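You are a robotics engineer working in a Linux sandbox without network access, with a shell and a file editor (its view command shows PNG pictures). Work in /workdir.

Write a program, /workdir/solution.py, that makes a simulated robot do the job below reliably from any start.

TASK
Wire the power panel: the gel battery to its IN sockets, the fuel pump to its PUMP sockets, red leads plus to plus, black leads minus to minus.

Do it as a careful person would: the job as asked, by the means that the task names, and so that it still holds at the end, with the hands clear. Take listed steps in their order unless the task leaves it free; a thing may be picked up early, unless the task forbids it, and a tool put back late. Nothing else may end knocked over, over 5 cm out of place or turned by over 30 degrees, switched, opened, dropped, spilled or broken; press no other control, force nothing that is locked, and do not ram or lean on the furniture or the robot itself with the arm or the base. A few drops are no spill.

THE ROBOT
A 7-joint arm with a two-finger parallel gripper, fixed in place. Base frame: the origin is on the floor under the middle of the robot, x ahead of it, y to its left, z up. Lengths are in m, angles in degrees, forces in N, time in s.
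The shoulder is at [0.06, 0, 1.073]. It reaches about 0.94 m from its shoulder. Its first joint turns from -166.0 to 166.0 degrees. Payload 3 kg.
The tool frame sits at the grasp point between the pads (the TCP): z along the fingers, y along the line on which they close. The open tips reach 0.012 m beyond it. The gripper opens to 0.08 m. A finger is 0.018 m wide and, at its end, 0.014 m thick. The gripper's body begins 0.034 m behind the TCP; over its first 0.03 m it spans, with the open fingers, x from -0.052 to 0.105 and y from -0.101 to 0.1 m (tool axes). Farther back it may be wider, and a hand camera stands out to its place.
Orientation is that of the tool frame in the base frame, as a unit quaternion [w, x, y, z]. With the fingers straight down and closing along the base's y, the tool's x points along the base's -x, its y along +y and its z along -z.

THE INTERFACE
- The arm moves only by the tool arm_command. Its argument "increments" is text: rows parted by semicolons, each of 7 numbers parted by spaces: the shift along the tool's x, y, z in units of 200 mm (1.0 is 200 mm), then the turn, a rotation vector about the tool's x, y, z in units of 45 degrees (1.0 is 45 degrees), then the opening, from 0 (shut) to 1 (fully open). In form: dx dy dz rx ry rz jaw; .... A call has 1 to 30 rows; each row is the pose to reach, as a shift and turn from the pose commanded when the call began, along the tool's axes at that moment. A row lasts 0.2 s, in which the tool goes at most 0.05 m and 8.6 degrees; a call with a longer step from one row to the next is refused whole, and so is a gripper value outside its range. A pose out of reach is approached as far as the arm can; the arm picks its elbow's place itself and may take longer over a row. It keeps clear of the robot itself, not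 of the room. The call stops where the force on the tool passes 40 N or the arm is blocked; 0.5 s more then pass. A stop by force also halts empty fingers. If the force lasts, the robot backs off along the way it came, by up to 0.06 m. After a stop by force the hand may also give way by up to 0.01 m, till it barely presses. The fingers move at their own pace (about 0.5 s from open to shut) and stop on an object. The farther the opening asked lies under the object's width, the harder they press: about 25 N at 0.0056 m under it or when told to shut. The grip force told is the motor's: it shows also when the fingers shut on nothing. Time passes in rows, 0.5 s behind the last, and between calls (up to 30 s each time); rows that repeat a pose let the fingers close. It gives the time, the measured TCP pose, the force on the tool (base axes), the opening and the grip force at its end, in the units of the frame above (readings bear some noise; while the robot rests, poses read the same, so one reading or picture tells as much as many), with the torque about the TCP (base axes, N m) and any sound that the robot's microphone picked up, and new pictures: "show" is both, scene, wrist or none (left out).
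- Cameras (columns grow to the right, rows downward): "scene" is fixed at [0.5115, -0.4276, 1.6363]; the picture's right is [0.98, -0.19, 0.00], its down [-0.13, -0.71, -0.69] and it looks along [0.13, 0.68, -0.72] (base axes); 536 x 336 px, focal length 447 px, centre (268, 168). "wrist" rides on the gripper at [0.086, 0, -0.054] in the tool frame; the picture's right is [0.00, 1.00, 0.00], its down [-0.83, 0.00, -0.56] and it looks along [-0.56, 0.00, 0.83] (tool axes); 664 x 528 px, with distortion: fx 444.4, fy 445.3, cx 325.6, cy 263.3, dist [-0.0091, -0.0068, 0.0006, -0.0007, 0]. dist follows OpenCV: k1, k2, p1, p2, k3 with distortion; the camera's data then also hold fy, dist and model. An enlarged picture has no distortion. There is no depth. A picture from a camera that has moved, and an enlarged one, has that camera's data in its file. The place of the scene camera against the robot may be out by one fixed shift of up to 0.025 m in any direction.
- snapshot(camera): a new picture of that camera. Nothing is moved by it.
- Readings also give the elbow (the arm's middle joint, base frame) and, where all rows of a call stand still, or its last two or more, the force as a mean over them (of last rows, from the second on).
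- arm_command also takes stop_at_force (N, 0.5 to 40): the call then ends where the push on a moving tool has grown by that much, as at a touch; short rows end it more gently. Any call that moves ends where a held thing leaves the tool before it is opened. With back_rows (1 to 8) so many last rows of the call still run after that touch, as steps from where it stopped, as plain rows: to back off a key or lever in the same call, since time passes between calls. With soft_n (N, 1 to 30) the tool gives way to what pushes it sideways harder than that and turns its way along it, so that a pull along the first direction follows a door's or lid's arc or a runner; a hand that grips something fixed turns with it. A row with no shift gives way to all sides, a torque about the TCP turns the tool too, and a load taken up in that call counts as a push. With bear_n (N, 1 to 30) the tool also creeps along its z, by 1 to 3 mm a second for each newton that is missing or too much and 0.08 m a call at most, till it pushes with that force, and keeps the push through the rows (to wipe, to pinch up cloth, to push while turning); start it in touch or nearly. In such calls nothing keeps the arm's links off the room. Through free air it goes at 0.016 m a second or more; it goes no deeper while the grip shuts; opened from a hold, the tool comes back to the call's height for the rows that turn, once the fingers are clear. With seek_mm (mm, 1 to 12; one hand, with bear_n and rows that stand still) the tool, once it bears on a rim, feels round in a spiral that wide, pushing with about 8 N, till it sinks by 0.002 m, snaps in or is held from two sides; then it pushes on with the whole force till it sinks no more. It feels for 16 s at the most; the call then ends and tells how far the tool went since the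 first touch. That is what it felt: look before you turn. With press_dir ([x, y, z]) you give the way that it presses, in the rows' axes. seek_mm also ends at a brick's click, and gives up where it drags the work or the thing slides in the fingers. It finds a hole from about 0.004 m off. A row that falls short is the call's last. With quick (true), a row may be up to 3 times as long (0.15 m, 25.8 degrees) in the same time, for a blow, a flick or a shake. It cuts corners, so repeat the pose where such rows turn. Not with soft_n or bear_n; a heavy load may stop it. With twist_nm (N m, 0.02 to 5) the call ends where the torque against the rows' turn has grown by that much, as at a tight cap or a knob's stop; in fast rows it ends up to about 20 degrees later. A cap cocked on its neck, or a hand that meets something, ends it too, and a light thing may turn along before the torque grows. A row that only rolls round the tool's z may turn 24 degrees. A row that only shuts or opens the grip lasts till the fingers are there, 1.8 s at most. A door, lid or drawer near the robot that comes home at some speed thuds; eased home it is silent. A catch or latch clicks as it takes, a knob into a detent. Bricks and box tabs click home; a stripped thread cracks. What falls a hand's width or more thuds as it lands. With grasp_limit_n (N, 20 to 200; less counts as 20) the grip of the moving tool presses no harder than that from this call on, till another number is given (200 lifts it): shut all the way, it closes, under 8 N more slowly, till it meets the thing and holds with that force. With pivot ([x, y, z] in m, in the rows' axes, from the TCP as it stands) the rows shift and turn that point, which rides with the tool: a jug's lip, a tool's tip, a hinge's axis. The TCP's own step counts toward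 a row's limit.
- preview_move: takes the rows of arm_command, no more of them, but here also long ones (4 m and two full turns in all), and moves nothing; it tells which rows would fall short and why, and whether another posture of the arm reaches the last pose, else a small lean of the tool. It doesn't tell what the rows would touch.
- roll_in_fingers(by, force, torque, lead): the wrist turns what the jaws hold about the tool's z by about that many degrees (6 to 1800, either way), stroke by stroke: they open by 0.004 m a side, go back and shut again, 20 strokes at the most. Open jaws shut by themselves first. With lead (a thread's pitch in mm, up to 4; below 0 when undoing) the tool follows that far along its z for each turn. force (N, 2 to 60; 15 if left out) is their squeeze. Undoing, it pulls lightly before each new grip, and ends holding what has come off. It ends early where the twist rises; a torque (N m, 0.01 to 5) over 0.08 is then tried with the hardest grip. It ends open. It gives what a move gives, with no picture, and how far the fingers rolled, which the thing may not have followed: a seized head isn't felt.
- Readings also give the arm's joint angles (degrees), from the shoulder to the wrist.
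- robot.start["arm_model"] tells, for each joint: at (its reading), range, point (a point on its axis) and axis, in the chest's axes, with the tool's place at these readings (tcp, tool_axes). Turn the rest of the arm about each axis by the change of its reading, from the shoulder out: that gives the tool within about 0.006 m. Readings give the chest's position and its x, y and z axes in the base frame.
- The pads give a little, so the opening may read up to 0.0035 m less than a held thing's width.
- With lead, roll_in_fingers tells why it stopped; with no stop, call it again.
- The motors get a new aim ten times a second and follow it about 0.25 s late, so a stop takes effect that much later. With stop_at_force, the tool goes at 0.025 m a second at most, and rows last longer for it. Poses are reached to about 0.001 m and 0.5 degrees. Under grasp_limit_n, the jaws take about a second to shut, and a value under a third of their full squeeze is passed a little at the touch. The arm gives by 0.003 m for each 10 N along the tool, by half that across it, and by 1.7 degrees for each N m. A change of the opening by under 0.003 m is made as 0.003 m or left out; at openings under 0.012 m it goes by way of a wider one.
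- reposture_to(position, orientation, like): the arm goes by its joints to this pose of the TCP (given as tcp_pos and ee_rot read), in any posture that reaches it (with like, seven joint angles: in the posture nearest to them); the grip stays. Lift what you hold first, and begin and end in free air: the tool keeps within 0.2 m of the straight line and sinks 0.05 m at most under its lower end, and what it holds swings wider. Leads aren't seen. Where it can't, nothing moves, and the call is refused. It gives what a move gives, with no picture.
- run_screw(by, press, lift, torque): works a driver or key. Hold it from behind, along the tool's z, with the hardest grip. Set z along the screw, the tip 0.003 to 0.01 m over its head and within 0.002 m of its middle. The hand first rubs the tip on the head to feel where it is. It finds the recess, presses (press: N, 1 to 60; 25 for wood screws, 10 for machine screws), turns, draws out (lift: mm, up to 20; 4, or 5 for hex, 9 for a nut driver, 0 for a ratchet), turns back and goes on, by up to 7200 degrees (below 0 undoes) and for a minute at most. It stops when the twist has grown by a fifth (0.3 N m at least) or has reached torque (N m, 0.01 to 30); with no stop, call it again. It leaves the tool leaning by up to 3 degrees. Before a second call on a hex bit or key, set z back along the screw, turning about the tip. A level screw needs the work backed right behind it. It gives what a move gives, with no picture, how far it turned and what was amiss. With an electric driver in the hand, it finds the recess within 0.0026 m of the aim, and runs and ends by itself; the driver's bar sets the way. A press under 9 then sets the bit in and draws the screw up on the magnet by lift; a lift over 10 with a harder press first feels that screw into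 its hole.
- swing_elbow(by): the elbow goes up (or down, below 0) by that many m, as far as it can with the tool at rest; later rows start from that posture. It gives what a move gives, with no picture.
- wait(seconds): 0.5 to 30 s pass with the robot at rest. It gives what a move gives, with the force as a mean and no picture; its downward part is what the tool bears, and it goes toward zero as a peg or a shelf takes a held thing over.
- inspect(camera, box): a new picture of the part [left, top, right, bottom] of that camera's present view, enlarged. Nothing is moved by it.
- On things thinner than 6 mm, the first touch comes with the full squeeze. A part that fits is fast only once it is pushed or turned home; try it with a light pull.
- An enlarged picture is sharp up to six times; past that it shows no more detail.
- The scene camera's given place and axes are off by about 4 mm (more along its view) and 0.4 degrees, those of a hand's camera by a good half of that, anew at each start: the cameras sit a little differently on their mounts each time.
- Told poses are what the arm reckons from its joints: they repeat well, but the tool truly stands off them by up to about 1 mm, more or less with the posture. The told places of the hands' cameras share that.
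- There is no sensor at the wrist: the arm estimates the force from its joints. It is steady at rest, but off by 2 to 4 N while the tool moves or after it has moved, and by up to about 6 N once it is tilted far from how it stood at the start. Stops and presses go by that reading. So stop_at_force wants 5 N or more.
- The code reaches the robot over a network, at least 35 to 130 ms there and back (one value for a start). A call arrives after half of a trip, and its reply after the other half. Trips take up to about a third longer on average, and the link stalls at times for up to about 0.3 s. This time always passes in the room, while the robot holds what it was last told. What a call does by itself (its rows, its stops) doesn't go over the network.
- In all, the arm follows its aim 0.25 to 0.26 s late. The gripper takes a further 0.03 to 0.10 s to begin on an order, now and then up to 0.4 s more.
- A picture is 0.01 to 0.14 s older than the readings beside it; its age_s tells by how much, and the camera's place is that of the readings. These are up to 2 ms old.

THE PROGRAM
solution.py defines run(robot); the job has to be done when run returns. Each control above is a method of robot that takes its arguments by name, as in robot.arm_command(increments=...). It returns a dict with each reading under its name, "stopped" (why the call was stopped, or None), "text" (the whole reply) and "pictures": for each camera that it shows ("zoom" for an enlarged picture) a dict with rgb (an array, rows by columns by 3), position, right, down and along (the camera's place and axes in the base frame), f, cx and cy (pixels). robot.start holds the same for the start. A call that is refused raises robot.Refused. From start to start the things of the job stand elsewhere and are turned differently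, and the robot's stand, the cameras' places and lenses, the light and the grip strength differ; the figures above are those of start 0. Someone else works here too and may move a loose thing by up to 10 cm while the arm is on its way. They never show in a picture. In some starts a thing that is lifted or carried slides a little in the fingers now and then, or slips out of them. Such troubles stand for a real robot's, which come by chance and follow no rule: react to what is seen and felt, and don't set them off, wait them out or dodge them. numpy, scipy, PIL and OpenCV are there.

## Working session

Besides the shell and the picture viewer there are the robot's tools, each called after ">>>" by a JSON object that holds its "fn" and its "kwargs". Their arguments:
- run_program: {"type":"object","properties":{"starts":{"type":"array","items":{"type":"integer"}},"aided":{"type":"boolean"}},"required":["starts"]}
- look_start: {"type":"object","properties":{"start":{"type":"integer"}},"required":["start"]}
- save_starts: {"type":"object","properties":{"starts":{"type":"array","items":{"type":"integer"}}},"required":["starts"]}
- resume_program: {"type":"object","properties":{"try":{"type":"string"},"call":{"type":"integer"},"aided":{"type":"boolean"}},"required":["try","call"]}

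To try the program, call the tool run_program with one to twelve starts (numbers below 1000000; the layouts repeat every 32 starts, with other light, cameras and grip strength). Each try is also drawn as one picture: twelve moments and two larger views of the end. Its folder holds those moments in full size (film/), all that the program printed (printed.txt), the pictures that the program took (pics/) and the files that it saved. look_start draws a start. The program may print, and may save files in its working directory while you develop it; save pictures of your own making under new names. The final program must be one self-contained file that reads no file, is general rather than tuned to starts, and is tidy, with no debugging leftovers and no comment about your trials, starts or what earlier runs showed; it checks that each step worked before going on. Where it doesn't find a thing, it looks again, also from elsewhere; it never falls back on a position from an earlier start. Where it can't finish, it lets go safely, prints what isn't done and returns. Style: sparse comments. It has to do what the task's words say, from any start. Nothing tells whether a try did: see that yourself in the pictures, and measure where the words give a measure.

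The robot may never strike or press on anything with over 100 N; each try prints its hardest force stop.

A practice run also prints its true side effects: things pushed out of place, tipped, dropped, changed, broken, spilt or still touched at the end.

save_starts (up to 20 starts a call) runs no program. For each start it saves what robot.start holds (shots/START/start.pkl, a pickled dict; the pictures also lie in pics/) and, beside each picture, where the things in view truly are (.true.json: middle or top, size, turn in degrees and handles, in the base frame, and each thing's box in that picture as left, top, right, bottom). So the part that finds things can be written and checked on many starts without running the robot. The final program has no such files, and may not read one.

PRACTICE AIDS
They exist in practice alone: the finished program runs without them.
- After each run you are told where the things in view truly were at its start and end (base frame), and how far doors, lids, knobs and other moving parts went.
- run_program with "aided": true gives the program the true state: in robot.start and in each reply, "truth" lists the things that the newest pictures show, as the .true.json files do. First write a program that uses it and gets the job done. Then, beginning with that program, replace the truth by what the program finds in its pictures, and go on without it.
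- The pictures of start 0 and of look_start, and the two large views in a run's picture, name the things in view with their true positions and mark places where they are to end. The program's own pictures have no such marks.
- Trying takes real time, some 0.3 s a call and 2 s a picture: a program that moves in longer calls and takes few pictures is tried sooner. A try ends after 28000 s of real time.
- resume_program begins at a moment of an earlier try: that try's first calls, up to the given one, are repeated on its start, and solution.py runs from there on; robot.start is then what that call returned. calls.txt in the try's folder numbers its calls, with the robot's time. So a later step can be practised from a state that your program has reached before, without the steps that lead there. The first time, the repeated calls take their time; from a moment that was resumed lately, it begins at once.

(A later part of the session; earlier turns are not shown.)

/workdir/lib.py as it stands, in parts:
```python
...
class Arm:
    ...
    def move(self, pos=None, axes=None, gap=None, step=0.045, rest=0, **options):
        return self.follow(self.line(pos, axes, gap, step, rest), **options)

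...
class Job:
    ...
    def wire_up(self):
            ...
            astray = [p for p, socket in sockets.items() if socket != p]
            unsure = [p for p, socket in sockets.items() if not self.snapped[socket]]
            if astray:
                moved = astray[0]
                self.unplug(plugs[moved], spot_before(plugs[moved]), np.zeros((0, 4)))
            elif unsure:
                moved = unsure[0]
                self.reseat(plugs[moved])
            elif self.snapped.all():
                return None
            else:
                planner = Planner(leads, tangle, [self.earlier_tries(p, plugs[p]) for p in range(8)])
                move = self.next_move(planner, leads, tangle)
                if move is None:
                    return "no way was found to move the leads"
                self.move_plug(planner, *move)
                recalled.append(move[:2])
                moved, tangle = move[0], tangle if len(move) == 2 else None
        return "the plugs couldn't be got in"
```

View /workdir/v/a.png

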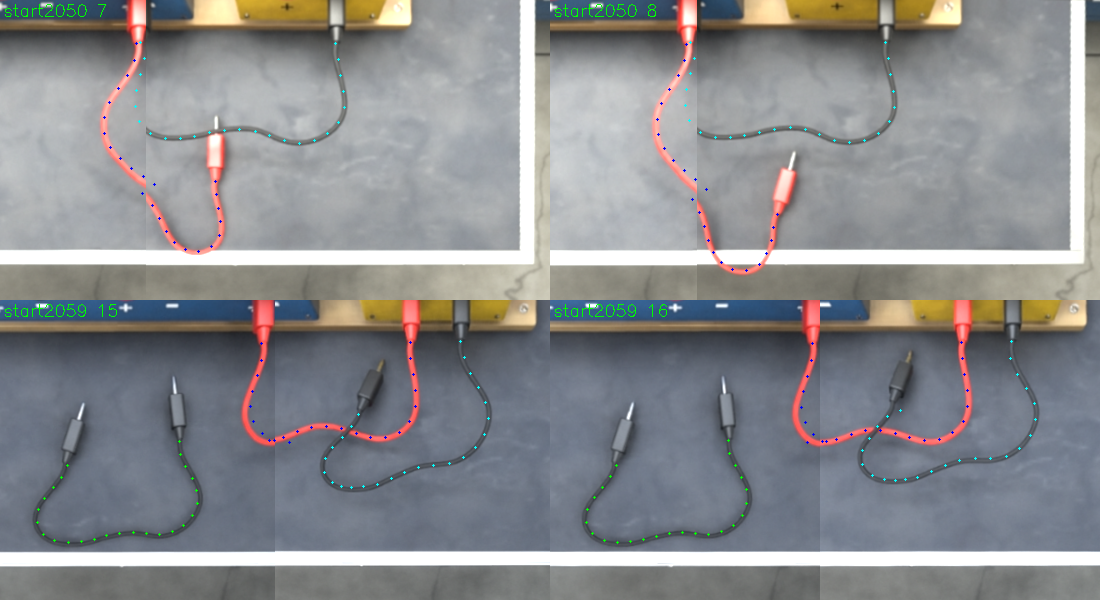

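>>> {"fn": "run_program", "kwargs": {"starts": [2060,2061,2062,2063,2064,2065,2066,2067,2068,2069,2070,2071]}}

```text
start 2060: the program ran to its end; ended at 367 s after 221 calls; force stops 0; side effects: none; picture: runs/022_start2060/film.png
truly, at the start (base frame, m): red lead middle [0.395, 0.433, 0.822]; red plug middle [0.39, 0.532, 0.826], turned -36.0 degrees; red plug middle [0.49, 0.459, 0.826], turned -36.0 degrees; black lead middle [0.522, 0.269, 0.822]; black plug middle [0.509, 0.367, 0.826], turned -31.0 degrees; black plug middle [0.615, 0.302, 0.826], turned -31.0 degrees; red lead middle [0.648, 0.169, 0.822]; red plug middle [0.64, 0.268, 0.826], turned -34.0 degrees; red plug middle [0.742, 0.198, 0.826], turned -34.0 degrees; black lead middle [0.748, 0.036, 0.822]; black plug middle [0.738, 0.134, 0.826], turned -33.0 degrees; black plug middle [0.842, 0.066, 0.826], turned -33.0 degrees
truly, at the end (base frame, m): red lead middle [0.498, 0.407, 0.86]; red plug middle [0.507, 0.504, 0.868], turned -45.0 degrees; red plug middle [0.596, 0.415, 0.868], turned -45.0 degrees; black lead middle [0.522, 0.378, 0.86]; black plug middle [0.532, 0.48, 0.868], turned -45.0 degrees; black plug middle [0.62, 0.391, 0.868], turned -45.0 degrees; red lead middle [0.725, 0.18, 0.859]; red plug middle [0.73, 0.281, 0.868], turned -45.0 degrees; red plug middle [0.826, 0.186, 0.868], turned -45.0 degrees; black lead middle [0.75, 0.154, 0.861]; black plug middle [0.754, 0.257, 0.868], turned -45.0 degrees; black plug middle [0.85, 0.161, 0.868], turned -45.0 degrees; shop rag middle [0.975, 0.315, 0.823], its own corners [[0.832, 0.311, 0.823], [0.975, 0.175, 0.823], [1.112, 0.318, 0.824], [0.97, 0.454, 0.823]], 100% lying open
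truly, parts that move: bench scale tare button slides from 0 (shut) to 2 (open) mm: -0 at the start, -0 to -0 on the way, -0 at the end
None [1 1 1 1 1 1 1 1] moves 10 j3 37 plan11

start 2061: the program ran to its end; ended at 372 s after 226 calls; force stops 0; side effects: none; picture: runs/022_start2061/film.png
truly, at the start (base frame, m): red lead middle [0.261, 0.324, 0.82]; red plug middle [0.27, 0.423, 0.826], turned -44.0 degrees; red plug middle [0.359, 0.336, 0.826], turned -44.0 degrees; black lead middle [0.411, 0.235, 0.822]; black plug middle [0.474, 0.311, 0.826], turned -79.0 degrees; black plug middle [0.499, 0.189, 0.826], turned -79.0 degrees; red lead middle [0.553, 0.1, 0.822]; red plug middle [0.571, 0.197, 0.826], turned -50.0 degrees; red plug middle [0.652, 0.103, 0.826], turned -50.0 degrees; black lead middle [0.628, -0.028, 0.82]; black plug middle [0.665, 0.063, 0.826], turned -61.0 degrees; black plug middle [0.726, -0.045, 0.826], turned -61.0 degrees
truly, at the end (base frame, m): red lead middle [0.426, 0.335, 0.862]; red plug middle [0.437, 0.433, 0.868], turned -45.0 degrees; red plug middle [0.525, 0.344, 0.868], turned -45.0 degrees; black lead middle [0.451, 0.311, 0.859]; black plug middle [0.461, 0.409, 0.868], turned -45.0 degrees; black plug middle [0.549, 0.32, 0.868], turned -45.0 degrees; red lead middle [0.654, 0.109, 0.859]; red plug middle [0.66, 0.21, 0.868], turned -45.0 degrees; red plug middle [0.755, 0.114, 0.868], turned -45.0 degrees; black lead middle [0.681, 0.082, 0.861]; black plug middle [0.684, 0.186, 0.868], turned -45.0 degrees; black plug middle [0.779, 0.09, 0.868], turned -45.0 degrees; shop rag middle [0.905, 0.244, 0.823], its own corners [[0.761, 0.24, 0.823], [0.904, 0.104, 0.823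], [1.041, 0.247, 0.824], [0.899, 0.383, 0.823]], 100% lying open
truly, parts that move: bench scale tare button slides from 0 (shut) to 2 (open) mm: -0 at the start, -0 to -0 on the way, -0 at the end
None [1 1 1 1 1 1 1 1] moves 10 j3 143 plan10

start 2062: the program ran to its end; ended at 420 s after 254 calls; force stops 0; side effects: none; picture: runs/022_start2062/film.png
truly, at the start (base frame, m): red lead middle [0.458, 0.342, 0.822]; red plug middle [0.435, 0.438, 0.826], turned -25.0 degrees; red plug middle [0.547, 0.385, 0.826], turned -25.0 degrees; black lead middle [0.564, 0.245, 0.823]; black plug middle [0.626, 0.322, 0.826], turned -78.0 degrees; black plug middle [0.652, 0.2, 0.826], turned -77.0 degrees; red lead middle [0.645, 0.177, 0.822]; red plug middle [0.677, 0.271, 0.826], turned -57.0 degrees; red plug middle [0.743, 0.167, 0.826], turned -57.0 degrees; black lead middle [0.668, 0.123, 0.824]; black plug middle [0.725, 0.214, 0.826], turned -76.0 degrees; black plug middle [0.754, 0.093, 0.826], turned -76.0 degrees
truly, at the end (base frame, m): red lead middle [0.498, 0.405, 0.859]; red plug middle [0.507, 0.504, 0.868], turned -45.0 degrees; red plug middle [0.596, 0.415, 0.868], turned -45.0 degrees; black lead middle [0.521, 0.382, 0.862]; black plug middle [0.532, 0.48, 0.868], turned -45.0 degrees; black plug middle [0.62, 0.391, 0.868], turned -45.0 degrees; red lead middle [0.723, 0.181, 0.86]; red plug middle [0.73, 0.281, 0.868], turned -45.0 degrees; red plug middle [0.826, 0.186, 0.868], turned -45.0 degrees; black lead middle [0.758, 0.148, 0.861]; black plug middle [0.754, 0.257, 0.868], turned -45.0 degrees; black plug middle [0.85, 0.161, 0.868], turned -45.0 degrees; shop rag middle [0.975, 0.315,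 0.823], its own corners [[0.832, 0.311, 0.823], [0.975, 0.175, 0.823], [1.112, 0.318, 0.824], [0.97, 0.454, 0.823]], 100% lying open
truly, parts that move: bench scale tare button slides from 0 (shut) to 2 (open) mm: -0 at the start, -0 to -0 on the way, -0 at the end
None [1 1 1 1 1 1 1 1] moves 12 j3 28 plan11

start 2063: the program ran to its end; ended at 381 s after 240 calls; force stops 0; side effects: none; picture: runs/022_start2063/film.png
truly, at the start (base frame, m): red lead middle [0.272, 0.37, 0.822]; red plug middle [0.269, 0.469, 0.826], turned -37.0 degrees; red plug middle [0.368, 0.394, 0.826], turned -37.0 degrees; black lead middle [0.404, 0.201, 0.821]; black plug middle [0.424, 0.298, 0.826], turned -51.0 degrees; black plug middle [0.503, 0.202, 0.826], turned -51.0 degrees; red lead middle [0.524, 0.106, 0.822]; red plug middle [0.569, 0.193, 0.826], turned -66.0 degrees; red plug middle [0.619, 0.08, 0.826], turned -66.0 degrees; black lead middle [0.66, 0.042, 0.825]; black plug middle [0.661, 0.141, 0.826], turned -40.0 degrees; black plug middle [0.756, 0.062, 0.826], turned -40.0 degrees
truly, at the end (base frame, m): red lead middle [0.427, 0.334, 0.861]; red plug middle [0.437, 0.433, 0.868], turned -45.0 degrees; red plug middle [0.525, 0.344, 0.868], turned -45.0 degrees; black lead middle [0.451, 0.311, 0.859]; black plug middle [0.461, 0.409, 0.868], turned -45.0 degrees; black plug middle [0.549, 0.32, 0.868], turned -45.0 degrees; red lead middle [0.654, 0.109, 0.861]; red plug middle [0.66, 0.21, 0.868], turned -45.0 degrees; red plug middle [0.755, 0.114, 0.868], turned -45.0 degrees; black lead middle [0.679, 0.085, 0.863]; black plug middle [0.684, 0.186, 0.868], turned -45.0 degrees; black plug middle [0.779,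 0.09, 0.868], turned -45.0 degrees; shop rag middle [0.905, 0.244, 0.823], its own corners [[0.761, 0.24, 0.823], [0.904, 0.104, 0.823], [1.041, 0.247, 0.824], [0.899, 0.383, 0.823]], 100% lying open; bench scale tare button middle [0.823, 0.371, 0.839], slid to -0.0 (shut 0.0, open 0.002)
truly, parts that move: bench scale tare button slides from 0 (shut) to 2 (open) mm: -0 at the start, -0 to -0 on the way, -0 at the end
None [1 1 1 1 1 1 1 1] moves 11 j3 36 plan11

start 2064: the program ran to its end; ended at 512 s after 307 calls; force stops 0; side effects: none; picture: runs/022_start2064/film.png
truly, at the start (base frame, m): red lead middle [0.317, 0.437, 0.822]; red plug middle [0.359, 0.526, 0.826], turned -64.0 degrees; red plug middle [0.414, 0.415, 0.826], turned -64.0 degrees; black lead middle [0.451, 0.221, 0.823]; black plug middle [0.463, 0.319, 0.826], turned -46.0 degrees; black plug middle [0.55, 0.23, 0.826], turned -46.0 degrees; red lead middle [0.5, 0.204, 0.822]; red plug middle [0.541, 0.294, 0.826], turned -63.0 degrees; red plug middle [0.597, 0.183, 0.826], turned -63.0 degrees; black lead middle [0.662, 0.046, 0.822]; black plug middle [0.654, 0.145, 0.826], turned -34.0 degrees; black plug middle [0.757, 0.076, 0.826], turned -34.0 degrees
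truly, at the end (base frame, m): red lead middle [0.463, 0.372, 0.86]; red plug middle [0.472, 0.468, 0.868], turned -45.0 degrees; red plug middle [0.561, 0.38, 0.868], turned -45.0 degrees; black lead middle [0.486, 0.343, 0.86]; black plug middle [0.496, 0.444, 0.868], turned -45.0 degrees; black plug middle [0.585, 0.356, 0.868], turned -45.0 degrees; red lead middle [0.688, 0.146, 0.861]; red plug middle [0.695, 0.245, 0.868], turned -45.0 degrees; red plug middle [0.791, 0.15, 0.868], turned -45.0 degrees; black lead middle [0.712, 0.122, 0.858]; black plug middle [0.719, 0.221, 0.868], turned -45.0 degrees; black plug middle [0.815, 0.126, 0.868], turned -45.0 degrees; shop rag middle [0.94, 0.28, 0.823], its own corners [[0.797, 0.275, 0.823], [0.939, 0.139, 0.823], [1.077, 0.282, 0.824], [0.934, 0.418, 0.823]], 100% lying open
truly, parts that move: bench scale tare button slides from 0 (shut) to 2 (open) mm: -0 at the start, -0 to -0 on the way, -0 at the end
None [1 1 1 1 1 1 1 1] moves 15 j3 40 plan12

start 2065: the program ran to its end; ended at 427 s after 258 calls; force stops 0; side effects: none; picture: runs/022_start2065/film.png
truly, at the start (base frame, m): red lead middle [0.404, 0.371, 0.822]; red plug middle [0.417, 0.469, 0.826], turned -46.0 degrees; red plug middle [0.503, 0.38, 0.826], turned -46.0 degrees; black lead middle [0.402, 0.308, 0.823]; black plug middle [0.437, 0.401, 0.826], turned -59.0 degrees; black plug middle [0.5, 0.294, 0.826], turned -60.0 degrees; red lead middle [0.548, 0.167, 0.822]; red plug middle [0.578, 0.261, 0.826], turned -57.0 degrees; red plug middle [0.646, 0.158, 0.826], turned -57.0 degrees; black lead middle [0.695, -0.001, 0.822]; black plug middle [0.674, 0.095, 0.826], turned -27.0 degrees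; black plug middle [0.785, 0.04, 0.826], turned -26.0 degrees
truly, at the end (base frame, m): red lead middle [0.427, 0.405, 0.859]; red plug middle [0.437, 0.503, 0.868], turned -45.0 degrees; red plug middle [0.525, 0.415, 0.868], turned -45.0 degrees; black lead middle [0.451, 0.381, 0.861]; black plug middle [0.461, 0.479, 0.868], turned -45.0 degrees; black plug middle [0.549, 0.391, 0.868], turned -45.0 degrees; red lead middle [0.654, 0.18, 0.859]; red plug middle [0.66, 0.281, 0.868], turned -45.0 degrees; red plug middle [0.755, 0.185, 0.868], turned -45.0 degrees; black lead middle [0.678, 0.155, 0.861]; black plug middle [0.684, 0.257, 0.868], turned -45.0 degrees; black plug middle [0.779, 0.161, 0.868], turned -45.0 degrees; shop rag middle [0.905, 0.315, 0.823], its own corners [[0.761, 0.311, 0.823], [0.904, 0.174, 0.823], [1.041, 0.317, 0.824], [0.899, 0.454, 0.823]], 100% lying open
truly, parts that move: bench scale tare button slides from 0 (shut) to 2 (open) mm: -0 at the start, -0 to -0 on the way, -0 at the end
None [1 1 1 1 1 1 1 1] moves 12 j3 41 plan11

start 2066: the program ran to its end; ended at 392 s after 239 calls; force stops 0; side effects: none; picture: runs/022_start2066/film.png
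truly, at the start (base frame, m): red lead middle [0.356, 0.42, 0.823]; red plug middle [0.37, 0.518, 0.826], turned -47.0 degrees; red plug middle [0.454, 0.428, 0.826], turned -47.0 degrees; black lead middle [0.418, 0.394, 0.822]; black plug middle [0.442, 0.489, 0.826], turned -53.0 degrees; black plug middle [0.516, 0.39, 0.826], turned -53.0 degrees; red lead middle [0.553, 0.241, 0.822]; red plug middle [0.53, 0.337, 0.826], turned -26.0 degrees; red plug middle [0.642, 0.283, 0.826], turned -26.0 degrees; black lead middle [0.722, 0.055, 0.822]; black plug middle [0.678, 0.143, 0.826], turned -12.0 degrees; black plug middle [0.799, 0.117, 0.826], turned -12.0 degrees
truly, at the end (base frame, m): red lead middle [0.427, 0.476, 0.861]; red plug middle [0.437, 0.574, 0.868], turned -45.0 degrees; red plug middle [0.525, 0.486, 0.868], turned -45.0 degrees; black lead middle [0.451, 0.452, 0.859]; black plug middle [0.461, 0.55, 0.868], turned -45.0 degrees; black plug middle [0.549, 0.462, 0.868], turned -45.0 degrees; red lead middle [0.654, 0.25, 0.859]; red plug middle [0.66, 0.351, 0.868], turned -45.0 degrees; red plug middle [0.755, 0.256, 0.868], turned -45.0 degrees; black lead middle [0.678, 0.226, 0.861]; black plug middle [0.684, 0.327, 0.868], turned -45.0 degrees; black plug middle [0.779, 0.232, 0.868], turned -45.0 degrees; shop rag middle [0.905, 0.386, 0.823], its own corners [[0.761, 0.381, 0.823], [0.904, 0.245, 0.823], [1.041, 0.388, 0.824], [0.899, 0.524, 0.823]], 100% lying open
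truly, parts that move: bench scale tare button slides from 0 (shut) to 2 (open) mm: -0 at the start, -0 to -0 on the way, -0 at the end
None [1 1 1 1 1 1 1 1] moves 11 j3 37 plan10

start 2067: the program ran to its end; ended at 595 s after 347 calls; force stops 0; side effects: none; picture: runs/022_start2067/film.png
truly, at the start (base frame, m): red lead middle [0.22, 0.431, 0.822]; red plug middle [0.192, 0.525, 0.826], turned -22.0 degrees; red plug middle [0.307, 0.479, 0.826], turned -22.0 degrees; black lead middle [0.428, 0.234, 0.822]; black plug middle [0.437, 0.332, 0.826], turned -44.0 degrees; black plug middle [0.526, 0.246, 0.826], turned -44.0 degrees; red lead middle [0.457, 0.141, 0.82]; red plug middle [0.446, 0.239, 0.826], turned -33.0 degrees; red plug middle [0.551, 0.172, 0.826], turned -32.0 degrees; black lead middle [0.68, 0.021, 0.822]; black plug middle [0.642, 0.113, 0.826], turned -16.0 degrees; black plug middle [0.761, 0.078, 0.826], turned -16.0 degrees
truly, at the end (base frame, m): red lead middle [0.357, 0.405, 0.861]; red plug middle [0.366, 0.503, 0.868], turned -45.0 degrees; red plug middle [0.455, 0.415, 0.868], turned -45.0 degrees; black lead middle [0.38, 0.381, 0.859]; black plug middle [0.39, 0.479, 0.868], turned -45.0 degrees; black plug middle [0.479, 0.391, 0.868], turned -45.0 degrees; red lead middle [0.583, 0.18, 0.859]; red plug middle [0.589, 0.281, 0.868], turned -45.0 degrees; red plug middle [0.684, 0.185, 0.868], turned -45.0 degrees; black lead middle [0.607, 0.155, 0.862]; black plug middle [0.613, 0.257, 0.868], turned -45.0 degrees; black plug middle [0.709, 0.161, 0.868], turned -45.0 degrees; shop rag middle [0.834, 0.315, 0.823], its own corners [[0.69, 0.311, 0.823], [0.833, 0.174, 0.823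], [0.971, 0.317, 0.824], [0.828, 0.454, 0.823]], 100% lying open; bench scale tare button middle [0.752, 0.441, 0.839], slid to -0.0 (shut 0.0, open 0.002)
truly, parts that move: bench scale tare button slides from 0 (shut) to 2 (open) mm: -0 at the start, -0 to -0 on the way, -0 at the end
None [1 1 1 1 1 1 1 1] moves 17 j3 53 plan17

start 2068: the program ran to its end; ended at 448 s after 257 calls; force stops 0; side effects: none; picture: runs/022_start2068/film.png
truly, at the start (base frame, m): red lead middle [0.43, 0.311, 0.821]; red plug middle [0.443, 0.409, 0.826], turned -47.0 degrees; red plug middle [0.528, 0.319, 0.826], turned -47.0 degrees; black lead middle [0.564, 0.25, 0.823]; black plug middle [0.576, 0.355, 0.826], turned -46.0 degrees; black plug middle [0.662, 0.266, 0.826], turned -46.0 degrees; red lead middle [0.609, 0.203, 0.822]; red plug middle [0.61, 0.301, 0.826], turned -39.0 degrees; red plug middle [0.705, 0.223, 0.826], turned -39.0 degrees; black lead middle [0.789, -0.002, 0.822]; black plug middle [0.767, 0.094, 0.826], turned -26.0 degrees; black plug middle [0.878, 0.039, 0.826], turned -26.0 degrees
truly, at the end (base frame, m): red lead middle [0.53, 0.372, 0.861]; red plug middle [0.543, 0.468, 0.868], turned -45.0 degrees; red plug middle [0.631, 0.38, 0.868], turned -45.0 degrees; black lead middle [0.558, 0.339, 0.858]; black plug middle [0.655, 0.356, 0.868], turned -45.0 degrees; red lead middle [0.76, 0.145, 0.86]; red plug middle [0.766, 0.246, 0.868], turned -45.0 degrees; red plug middle [0.861, 0.15, 0.868], turned -45.0 degrees; black lead middle [0.785, 0.12, 0.862]; black plug middle [0.79, 0.222, 0.868], turned -45.0 degrees; black plug middle [0.885, 0.126, 0.868], turned -45.0 degrees; shop rag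 middle [1.011, 0.28, 0.823], its own corners [[0.867, 0.276, 0.823], [1.01, 0.14, 0.823], [1.147, 0.283, 0.824], [1.005, 0.419, 0.823]], 100% lying open
truly, parts that move: bench scale tare button slides from 0 (shut) to 2 (open) mm: -0 at the start, -0 to -0 on the way, -0 at the end
None [1 1 1 1 1 1 1 1] moves 12 j3 35 plan12

start 2069: the program ran to its end; ended at 621 s after 366 calls; force stops 0; side effects: none; picture: runs/022_start2069/film.png
truly, at the start (base frame, m): red lead middle [0.346, 0.475, 0.822]; red plug middle [0.328, 0.572, 0.826], turned -28.0 degrees; red plug middle [0.437, 0.514, 0.826], turned -28.0 degrees; black lead middle [0.556, 0.294, 0.822]; black plug middle [0.569, 0.392, 0.826], turned -47.0 degrees; black plug middle [0.654, 0.301, 0.826], turned -47.0 degrees; red lead middle [0.556, 0.209, 0.822]; red plug middle [0.561, 0.308, 0.826], turned -42.0 degrees; red plug middle [0.653, 0.225, 0.826], turned -42.0 degrees; black lead middle [0.776, 0.065, 0.822]; black plug middle [0.772, 0.164, 0.826], turned -37.0 degrees; black plug middle [0.872, 0.089, 0.826], turned -37.0 degrees
truly, at the end (base frame, m): red lead middle [0.462, 0.443, 0.855]; red plug middle [0.472, 0.539, 0.868], turned -45.0 degrees; red plug middle [0.561, 0.45, 0.868], turned -45.0 degrees; black lead middle [0.486, 0.417, 0.86]; black plug middle [0.496, 0.515, 0.868], turned -45.0 degrees; black plug middle [0.585, 0.426, 0.868], turned -45.0 degrees; red lead middle [0.691, 0.213, 0.858]; red plug middle [0.695, 0.316, 0.868], turned -45.0 degrees; red plug middle [0.79, 0.221, 0.868], turned -45.0 degrees; black lead middle [0.713, 0.191, 0.861]; black plug middle [0.719, 0.292, 0.868], turned -45.0 degrees; black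 plug middle [0.815, 0.196, 0.868], turned -45.0 degrees; shop rag middle [0.94, 0.35, 0.823], its own corners [[0.797, 0.346, 0.823], [0.939, 0.21, 0.823], [1.077, 0.353, 0.824], [0.934, 0.489, 0.823]], 100% lying open
truly, parts that move: bench scale tare button slides from 0 (shut) to 2 (open) mm: -0 at the start, -0 to -0 on the way, -0 at the end
None [1 1 1 1 1 1 1 1] moves 19 j3 41 plan19

start 2070: the program ran to its end; ended at 392 s after 240 calls; force stops 0; side effects: none; picture: runs/022_start2070/film.png
truly, at the start (base frame, m): red lead middle [0.328, 0.389, 0.822]; red plug middle [0.343, 0.486, 0.826], turned -48.0 degrees; red plug middle [0.427, 0.395, 0.826], turned -48.0 degrees; black lead middle [0.484, 0.232, 0.822]; black plug middle [0.476, 0.33, 0.826], turned -34.0 degrees; black plug middle [0.578, 0.261, 0.826], turned -34.0 degrees; red lead middle [0.607, 0.119, 0.822]; red plug middle [0.616, 0.217, 0.826], turned -44.0 degrees; red plug middle [0.705, 0.131, 0.826], turned -44.0 degrees; black lead middle [0.745, -0.017, 0.822]; black plug middle [0.751, 0.081, 0.826], turned -42.0 degrees; black plug middle [0.843, -0.002, 0.826], turned -42.0 degrees
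truly, at the end (base frame, m): black lead middle [0.486, 0.342, 0.86]; black plug middle [0.496, 0.444, 0.868], turned -45.0 degrees; black plug middle [0.585, 0.356, 0.868], turned -45.0 degrees; red lead middle [0.691, 0.146, 0.859]; red plug middle [0.695, 0.246, 0.868], turned -45.0 degrees; red plug middle [0.79, 0.15, 0.868], turned -45.0 degrees; black lead middle [0.713, 0.12, 0.861]; black plug middle [0.719, 0.222, 0.868], turned -45.0 degrees; black plug middle [0.815, 0.126, 0.868], turned -45.0 degrees; shop rag middle [0.94, 0.28, 0.823], its own corners [[0.796, 0.276, 0.823], [0.939, 0.139, 0.823], [1.077, 0.283, 0.824], [0.934, 0.419, 0.823]], 100% lying open
truly, parts that move: bench scale tare button slides from 0 (shut) to 2 (open) mm: -0 at the start, -0 to -0 on the way, -0 at the end
None [1 1 1 1 1 1 1 1] moves 11 j3 39 plan12

start 2071: the program ran to its end; ended at 515 s after 307 calls; force stops 0; side effects: none; picture: runs/022_start2071/film.png
truly, at the start (base frame, m): red lead middle [0.346, 0.461, 0.824]; red plug middle [0.326, 0.558, 0.826], turned -28.0 degrees; red plug middle [0.436, 0.5, 0.826], turned -27.0 degrees; black lead middle [0.423, 0.362, 0.823]; black plug middle [0.472, 0.449, 0.826], turned -67.0 degrees; black plug middle [0.518, 0.333, 0.826], turned -68.0 degrees; red lead middle [0.569, 0.22, 0.822]; red plug middle [0.603, 0.315, 0.826], turned -52.0 degrees; red plug middle [0.659, 0.22, 0.826], turned -49.0 degrees; black lead middle [0.628, 0.159, 0.824]; black plug middle [0.631, 0.255, 0.826], turned -43.0 degrees; black plug middle [0.728, 0.178, 0.826], turned -41.0 degrees
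truly, at the end (base frame, m): red lead middle [0.462, 0.441, 0.86]; red plug middle [0.472, 0.539, 0.868], turned -45.0 degrees; red plug middle [0.561, 0.451, 0.868], turned -46.0 degrees; black lead middle [0.493, 0.417, 0.843]; black plug middle [0.496, 0.515, 0.868], turned -45.0 degrees; black plug middle [0.585, 0.426, 0.868], turned -45.0 degrees; red lead middle [0.689, 0.215, 0.861]; red plug middle [0.695, 0.316, 0.868], turned -45.0 degrees; red plug middle [0.791, 0.221, 0.868], turned -45.0 degrees; black lead middle [0.714, 0.191, 0.859]; black plug middle [0.719, 0.292, 0.868], turned -45.0 degrees; black plug middle [0.815, 0.197, 0.868], turned -45.0 degrees; shop rag middle [0.94, 0.35, 0.823], its own corners [[0.797, 0.346, 0.823], [0.939, 0.21, 0.823], [1.077, 0.353, 0.824], [0.934, 0.489, 0.823]], 100% lying open; bench scale tare button middle [0.858, 0.477, 0.839], slid to -0.0 (shut 0.0, open 0.002)
truly, parts that move: bench scale tare button slides from 0 (shut) to 2 (open) mm: -0 at the start, -0 to -0 on the way, -0 at the end; front belt pulley turns from 0 (shut) to 360 (open) degrees: 1.4 at the start, 1.4 to 1.4 on the way, 1.4 at the end
None [1 1 1 1 1 1 1 1] moves 15 j3 37 plan11
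```

```bash
cd /workdir && python3 - <<'E'
s=open('src/n_job.py').read()
s=s.replace('''            elif self.snapped.all():
                return None
''','''            elif self.snapped.all():
                self.arm.move([0, -0.17, 0.38])
                return None
''')
open('src/n_job.py','w').write(s)
E
cat > slip.py <<'E'


SLIP=0.12
_run=run
def run(robot):
    rng=np.random.default_rng(int(np.asarray(robot.start['pictures']['scene']['rgb']).sum())); f=robot.arm_command; last=[robot.start]; count=[0]
    def g(**kw):
        rows=kw['increments'].split('; '); r=last[0]
        if 0.003<r['opening']<0.0135 and all(float(q.split()[6])==0 for q in rows) and kw.get('stop_at_force') and count[0]<6 and rng.random()<SLIP*(1+len(rows)/30):
            n=rng.integers(1,len(rows)+1); R=Rotation.from_quat(np.roll(r['ee_rot'],-1)).as_matrix()
            z=(np.array(r['tcp_pos'])+R@np.array(rows[n-1].split()[:3],float)*0.2)[2]
            if z>0.85:
                count[0]+=1
                f(**dict(kw,increments='; '.join(rows[:n]))); f(increments='0 0 0 0 0 0 0.25; 0 0 0 0 0 0 0.25'); r=dict(f(increments='0 0 0 0 0 0 0'))
                r['stopped']='stopped in row 0: INJECTED slip'; last[0]=r; return r
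        last[0]=f(**kw); return last[0]
    robot.arm_command=g
    _run(robot)
E
./mk.sh && cat lib.py devrun.py slip.py > solution.py; python3 -c "import solution"
```

```text
(no output)
```

>>> {"fn": "run_program", "kwargs": {"starts": [2072,2073,2074,2075,2076,2077,2078,2079]}}

```text
start 2072: the program ran to its end; ended at 433 s after 280 calls; force stops 0; side effects: none; picture: runs/023_start2072/film.png
truly, at the start (base frame, m): red lead middle [0.322, 0.392, 0.822]; red plug middle [0.337, 0.49, 0.826], turned -48.0 degrees; red plug middle [0.42, 0.398, 0.826], turned -48.0 degrees; black lead middle [0.489, 0.265, 0.822]; black plug middle [0.509, 0.361, 0.826], turned -51.0 degrees; black plug middle [0.588, 0.266, 0.826], turned -51.0 degrees; red lead middle [0.625, 0.149, 0.822]; red plug middle [0.64, 0.246, 0.826], turned -47.0 degrees; red plug middle [0.724, 0.155, 0.826], turned -47.0 degrees; black lead middle [0.667, 0.065, 0.822]; black plug middle [0.637, 0.159, 0.826], turned -21.0 degrees; black plug middle [0.752, 0.114, 0.826], turned -21.0 degrees
truly, at the end (base frame, m): red lead middle [0.462, 0.37, 0.862]; red plug middle [0.472, 0.468, 0.868], turned -45.0 degrees; red plug middle [0.561, 0.38, 0.868], turned -45.0 degrees; black lead middle [0.487, 0.346, 0.86]; black plug middle [0.496, 0.444, 0.868], turned -45.0 degrees; black plug middle [0.585, 0.356, 0.868], turned -45.0 degrees; red lead middle [0.689, 0.144, 0.86]; red plug middle [0.695, 0.245, 0.868], turned -45.0 degrees; red plug middle [0.791, 0.15, 0.868], turned -45.0 degrees; black lead middle [0.713, 0.12, 0.862]; black plug middle [0.719, 0.221, 0.868], turned -45.0 degrees; black plug middle [0.815, 0.126, 0.868], turned -45.0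 degrees
truly, parts that move: bench scale tare button slides from 0 (shut) to 2 (open) mm: -0 at the start, -0 to -0 on the way, -0 at the end
None [1 1 1 1 1 1 1 1] moves 13 j3 38 plan9 0stop 3stop 8stop 9stop

start 2073: the program ran to its end; ended at 566 s after 360 calls; force stops 0; side effects: none; picture: runs/023_start2073/film.png
truly, at the start (base frame, m): red lead middle [0.369, 0.379, 0.821]; red plug middle [0.414, 0.467, 0.826], turned -66.0 degrees; red plug middle [0.465, 0.354, 0.826], turned -66.0 degrees; black lead middle [0.547, 0.273, 0.822]; black plug middle [0.563, 0.371, 0.826], turned -48.0 degrees; black plug middle [0.645, 0.278, 0.826], turned -48.0 degrees; red lead middle [0.67, 0.105, 0.824]; red plug middle [0.666, 0.202, 0.826], turned -35.0 degrees; red plug middle [0.768, 0.131, 0.826], turned -39.0 degrees; black lead middle [0.746, 0.002, 0.822]; black plug middle [0.789, 0.087, 0.826], turned -69.0 degrees; black plug middle [0.848, -0.032, 0.826], turned -75.0 degrees
truly, at the end (base frame, m): red lead middle [0.531, 0.369, 0.86]; red plug middle [0.543, 0.468, 0.868], turned -45.0 degrees; red plug middle [0.631, 0.38, 0.868], turned -45.0 degrees; black lead middle [0.559, 0.347, 0.859]; black plug middle [0.567, 0.444, 0.868], turned -45.0 degrees; black plug middle [0.655, 0.356, 0.868], turned -45.0 degrees; red lead middle [0.762, 0.146, 0.858]; red plug middle [0.766, 0.246, 0.868], turned -45.0 degrees; red plug middle [0.861, 0.15, 0.868], turned -45.0 degrees; black lead middle [0.783, 0.119, 0.856]; black plug middle [0.79, 0.222, 0.868], turned -45.0 degrees; black plug middle [0.885, 0.126, 0.868], turned -45.0 degrees
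truly, parts that move: bench scale tare button slides from 0 (shut) to 2 (open) mm: -0 at the start, -0 to -0 on the way, -0 at the end
None [1 1 1 1 1 1 1 1] moves 18 j3 36 plan11 1stop 3stop 7stop 10stop 12stop 15stop

start 2074: the program ran to its end; ended at 627 s after 383 calls; force stops 0; side effects: none; picture: runs/023_start2074/film.png
truly, at the start (base frame, m): red lead middle [0.37, 0.393, 0.822]; red plug middle [0.376, 0.491, 0.826], turned -43.0 degrees; red plug middle [0.467, 0.407, 0.826], turned -43.0 degrees; black lead middle [0.48, 0.282, 0.822]; black plug middle [0.512, 0.375, 0.826], turned -58.0 degrees; black plug middle [0.578, 0.27, 0.826], turned -58.0 degrees; red lead middle [0.604, 0.193, 0.822]; red plug middle [0.656, 0.278, 0.826], turned -69.0 degrees; red plug middle [0.696, 0.161, 0.826], turned -71.0 degrees; black lead middle [0.797, 0.013, 0.822]; black plug middle [0.755, 0.102, 0.826], turned -14.0 degrees; black plug middle [0.876, 0.073, 0.826], turned -14.0 degrees
truly, at the end (base frame, m): red lead middle [0.498, 0.406, 0.859]; red plug middle [0.507, 0.504, 0.868], turned -45.0 degrees; red plug middle [0.596, 0.415, 0.868], turned -45.0 degrees; black lead middle [0.521, 0.381, 0.862]; black plug middle [0.532, 0.48, 0.868], turned -45.0 degrees; black plug middle [0.62, 0.391, 0.868], turned -45.0 degrees; red lead middle [0.724, 0.178, 0.859]; red plug middle [0.73, 0.281, 0.868], turned -45.0 degrees; red plug middle [0.826, 0.186, 0.868], turned -45.0 degrees; black lead middle [0.751, 0.155, 0.86]; black plug middle [0.754, 0.257, 0.868], turned -45.0 degrees; black plug middle [0.85, 0.162, 0.868], turned -45.0 degrees
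truly, parts that move: bench scale tare button slides from 0 (shut) to 2 (open) mm: -0 at the start, -0 to -0 on the way, -0 at the end
None [1 1 1 1 1 1 1 1] moves 19 j3 51 plan11 0stop 1stop 3stop 8stop 9stop 11stop 12stop

start 2075: the program ran to its end; ended at 691 s after 422 calls; force stops 0; side effects: none; picture: runs/023_start2075/film.png
truly, at the start (base frame, m): red lead middle [0.425, 0.354, 0.822]; red plug middle [0.461, 0.446, 0.826], turned -60.0 degrees; red plug middle [0.523, 0.339, 0.826], turned -60.0 degrees; black lead middle [0.591, 0.239, 0.824]; black plug middle [0.578, 0.337, 0.826], turned -31.0 degrees; black plug middle [0.684, 0.272, 0.826], turned -31.0 degrees; red lead middle [0.621, 0.195, 0.822]; red plug middle [0.629, 0.294, 0.826], turned -43.0 degrees; red plug middle [0.719, 0.209, 0.826], turned -43.0 degrees; black lead middle [0.746, 0.044, 0.822]; black plug middle [0.801, 0.126, 0.826], turned -73.0 degrees; black plug middle [0.838, 0.007, 0.826], turned -73.0 degrees
truly, at the end (base frame, m): red lead middle [0.497, 0.413, 0.854]; red plug middle [0.507, 0.504, 0.868], turned -45.0 degrees; red plug middle [0.596, 0.415, 0.868], turned -45.0 degrees; black lead middle [0.522, 0.381, 0.86]; black plug middle [0.532, 0.48, 0.868], turned -45.0 degrees; black plug middle [0.62, 0.391, 0.868], turned -45.0 degrees; red lead middle [0.725, 0.179, 0.863]; red plug middle [0.73, 0.281, 0.868], turned -45.0 degrees; red plug middle [0.826, 0.185, 0.868], turned -45.0 degrees; black lead middle [0.748, 0.157, 0.86]; black plug middle [0.754, 0.257, 0.868], turned -45.0 degrees; black plug middle [0.85, 0.161, 0.868], turned -45.0 degrees
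truly, parts that move: bench scale tare button slides from 0 (shut) to 2 (open) mm: -0 at the start, -0 to -0 on the way, -0 at the end
None [1 1 1 1 1 1 1 1] moves 21 j3 39 plan11 1stop 3stop 4stop 5stop 9stop 10stop

start 2076: the program ran to its end; ended at 804 s after 483 calls; force stops 0; side effects: none; picture: runs/023_start2076/film.png
truly, at the start (base frame, m): red lead middle [0.295, 0.598, 0.822]; red plug middle [0.337, 0.687, 0.826], turned -64.0 degrees; red plug middle [0.391, 0.575, 0.826], turned -64.0 degrees; black lead middle [0.555, 0.324, 0.822]; black plug middle [0.568, 0.422, 0.826], turned -44.0 degrees; black plug middle [0.654, 0.333, 0.826], turned -47.0 degrees; red lead middle [0.54, 0.363, 0.824]; red plug middle [0.536, 0.461, 0.826], turned -36.0 degrees; red plug middle [0.636, 0.388, 0.826], turned -36.0 degrees; black lead middle [0.743, 0.145, 0.822]; black plug middle [0.749, 0.244, 0.826], turned -42.0 degrees; black plug middle [0.841, 0.161, 0.826], turned -42.0 degrees
truly, at the end (base frame, m): red lead middle [0.462, 0.512, 0.855]; red plug middle [0.472, 0.61, 0.868], turned -45.0 degrees; red plug middle [0.561, 0.521, 0.868], turned -45.0 degrees; black lead middle [0.493, 0.487, 0.856]; black plug middle [0.496, 0.586, 0.868], turned -45.0 degrees; black plug middle [0.585, 0.497, 0.868], turned -45.0 degrees; red lead middle [0.689, 0.286, 0.862]; red plug middle [0.695, 0.387, 0.868], turned -45.0 degrees; red plug middle [0.79, 0.292, 0.868], turned -45.0 degrees; black lead middle [0.713, 0.262, 0.859]; black plug middle [0.719, 0.363, 0.868], turned -45.0 degrees; black plug middle [0.814, 0.268, 0.868], turned -45.0 degrees
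truly, parts that move: bench scale tare button slides from 0 (shut) to 2 (open) mm: -0 at the start, -0 to -0 on the way, -0 at the end
None [1 1 1 1 1 1 1 1] moves 25 j3 36 plan10 2stop 5stop 8stop 11stop 17stop 18stop

start 2077: the program ran to its end; ended at 588 s after 377 calls; force stops 0; side effects: none; picture: runs/023_start2077/film.png
truly, at the start (base frame, m): red lead middle [0.35, 0.474, 0.822]; red plug middle [0.331, 0.571, 0.826], turned -28.0 degrees; red plug middle [0.44, 0.513, 0.826], turned -28.0 degrees; black lead middle [0.516, 0.265, 0.823]; black plug middle [0.536, 0.362, 0.826], turned -50.0 degrees; black plug middle [0.615, 0.267, 0.826], turned -50.0 degrees; red lead middle [0.589, 0.232, 0.822]; red plug middle [0.589, 0.331, 0.826], turned -39.0 degrees; red plug middle [0.685, 0.253, 0.826], turned -39.0 degrees; black lead middle [0.754, 0.068, 0.822]; black plug middle [0.738, 0.165, 0.826], turned -29.0 degrees; black plug middle [0.846, 0.104, 0.826], turned -29.0 degrees
truly, at the end (base frame, m): red lead middle [0.463, 0.441, 0.86]; red plug middle [0.472, 0.539, 0.868], turned -45.0 degrees; red plug middle [0.561, 0.45, 0.868], turned -45.0 degrees; black lead middle [0.486, 0.417, 0.862]; black plug middle [0.496, 0.515, 0.868], turned -45.0 degrees; black plug middle [0.585, 0.427, 0.868], turned -45.0 degrees; red lead middle [0.689, 0.215, 0.862]; red plug middle [0.695, 0.316, 0.868], turned -45.0 degrees; red plug middle [0.79, 0.221, 0.868], turned -45.0 degrees; black lead middle [0.714, 0.191, 0.859]; black plug middle [0.719, 0.292, 0.868], turned -44.0 degrees; black plug middle [0.815, 0.197, 0.868], turned -45.0 degrees
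truly, parts that move: bench scale tare button slides from 0 (shut) to 2 (open) mm: -0 at the start, -0 to -0 on the way, -0 at the end; degreaser spray trigger turns from 0 (shut) to 20 (open) degrees: -0 at the start, -0 to -0 on the way, -0 at the end
None [1 1 1 1 1 1 1 1] moves 19 j3 34 plan13 3stop 5stop 6stop 9stop 11stop 12stop

start 2078: the program ran to its end; ended at 561 s after 352 calls; force stops 0; side effects: none; picture: runs/023_start2078/film.png
truly, at the start (base frame, m): red lead middle [0.389, 0.406, 0.822]; red plug middle [0.346, 0.494, 0.826], turned -13.0 degrees; red plug middle [0.467, 0.467, 0.826], turned -13.0 degrees; black lead middle [0.522, 0.328, 0.822]; black plug middle [0.531, 0.427, 0.826], turned -44.0 degrees; black plug middle [0.62, 0.34, 0.826], turned -44.0 degrees; red lead middle [0.611, 0.175, 0.822]; red plug middle [0.621, 0.273, 0.826], turned -45.0 degrees; red plug middle [0.709, 0.186, 0.826], turned -45.0 degrees; black lead middle [0.76, 0.033, 0.822]; black plug middle [0.794, 0.125, 0.826], turned -59.0 degrees; black plug middle [0.858, 0.019, 0.826], turned -59.0 degrees
truly, at the end (base frame, m): red lead middle [0.498, 0.405, 0.862]; red plug middle [0.508, 0.503, 0.868], turned -45.0 degrees; red plug middle [0.596, 0.415, 0.868], turned -45.0 degrees; black lead middle [0.522, 0.381, 0.859]; black plug middle [0.532, 0.479, 0.868], turned -45.0 degrees; black plug middle [0.62, 0.391, 0.868], turned -45.0 degrees; red lead middle [0.724, 0.18, 0.861]; red plug middle [0.73, 0.281, 0.868], turned -45.0 degrees; red plug middle [0.826, 0.185, 0.868], turned -45.0 degrees; black lead middle [0.749, 0.155, 0.859]; black plug middle [0.754, 0.257, 0.868], turned -45.0 degrees; black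 plug middle [0.85, 0.161, 0.868], turned -45.0 degrees
truly, parts that move: bench scale tare button slides from 0 (shut) to 2 (open) mm: -0 at the start, -0 to -0 on the way, -0 at the end
None [1 1 1 1 1 1 1 1] moves 17 j3 36 plan11 0stop 1stop 5stop 8stop 11stop 13stop

start 2079: the program ran to its end; ended at 653 s after 404 calls; force stops 0; side effects: none; picture: runs/023_start2079/film.png
truly, at the start (base frame, m): red lead middle [0.335, 0.542, 0.822]; red plug middle [0.332, 0.64, 0.826], turned -37.0 degrees; red plug middle [0.431, 0.566, 0.826], turned -37.0 degrees; black lead middle [0.461, 0.42, 0.822]; black plug middle [0.458, 0.519, 0.826], turned -37.0 degrees; black plug middle [0.557, 0.443, 0.826], turned -37.0 degrees; red lead middle [0.627, 0.28, 0.822]; red plug middle [0.633, 0.378, 0.826], turned -42.0 degrees; red plug middle [0.725, 0.295, 0.826], turned -42.0 degrees; black lead middle [0.732, 0.148, 0.822]; black plug middle [0.786, 0.23, 0.826], turned -72.0 degrees; black plug middle [0.824, 0.112, 0.826], turned -72.0 degrees
truly, at the end (base frame, m): red lead middle [0.462, 0.511, 0.862]; red plug middle [0.472, 0.61, 0.868], turned -45.0 degrees; red plug middle [0.561, 0.521, 0.868], turned -45.0 degrees; black lead middle [0.486, 0.487, 0.86]; black plug middle [0.496, 0.585, 0.868], turned -45.0 degrees; black plug middle [0.585, 0.497, 0.868], turned -45.0 degrees; red lead middle [0.69, 0.286, 0.86]; red plug middle [0.695, 0.387, 0.868], turned -45.0 degrees; red plug middle [0.791, 0.291, 0.868], turned -45.0 degrees; black lead middle [0.714, 0.261, 0.862]; black plug middle [0.719, 0.363, 0.868], turned -45.0 degrees; black plug middle [0.815, 0.267, 0.868], turned -45.0 degrees
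truly, parts that move: bench scale tare button slides from 0 (shut) to 2 (open) mm: -0 at the start, -0 to -0 on the way, -0 at the end
None [1 1 1 1 1 1 1 1] moves 20 j3 29 plan11 0stop 4stop 5stop 6stop 7stop 8stop
```

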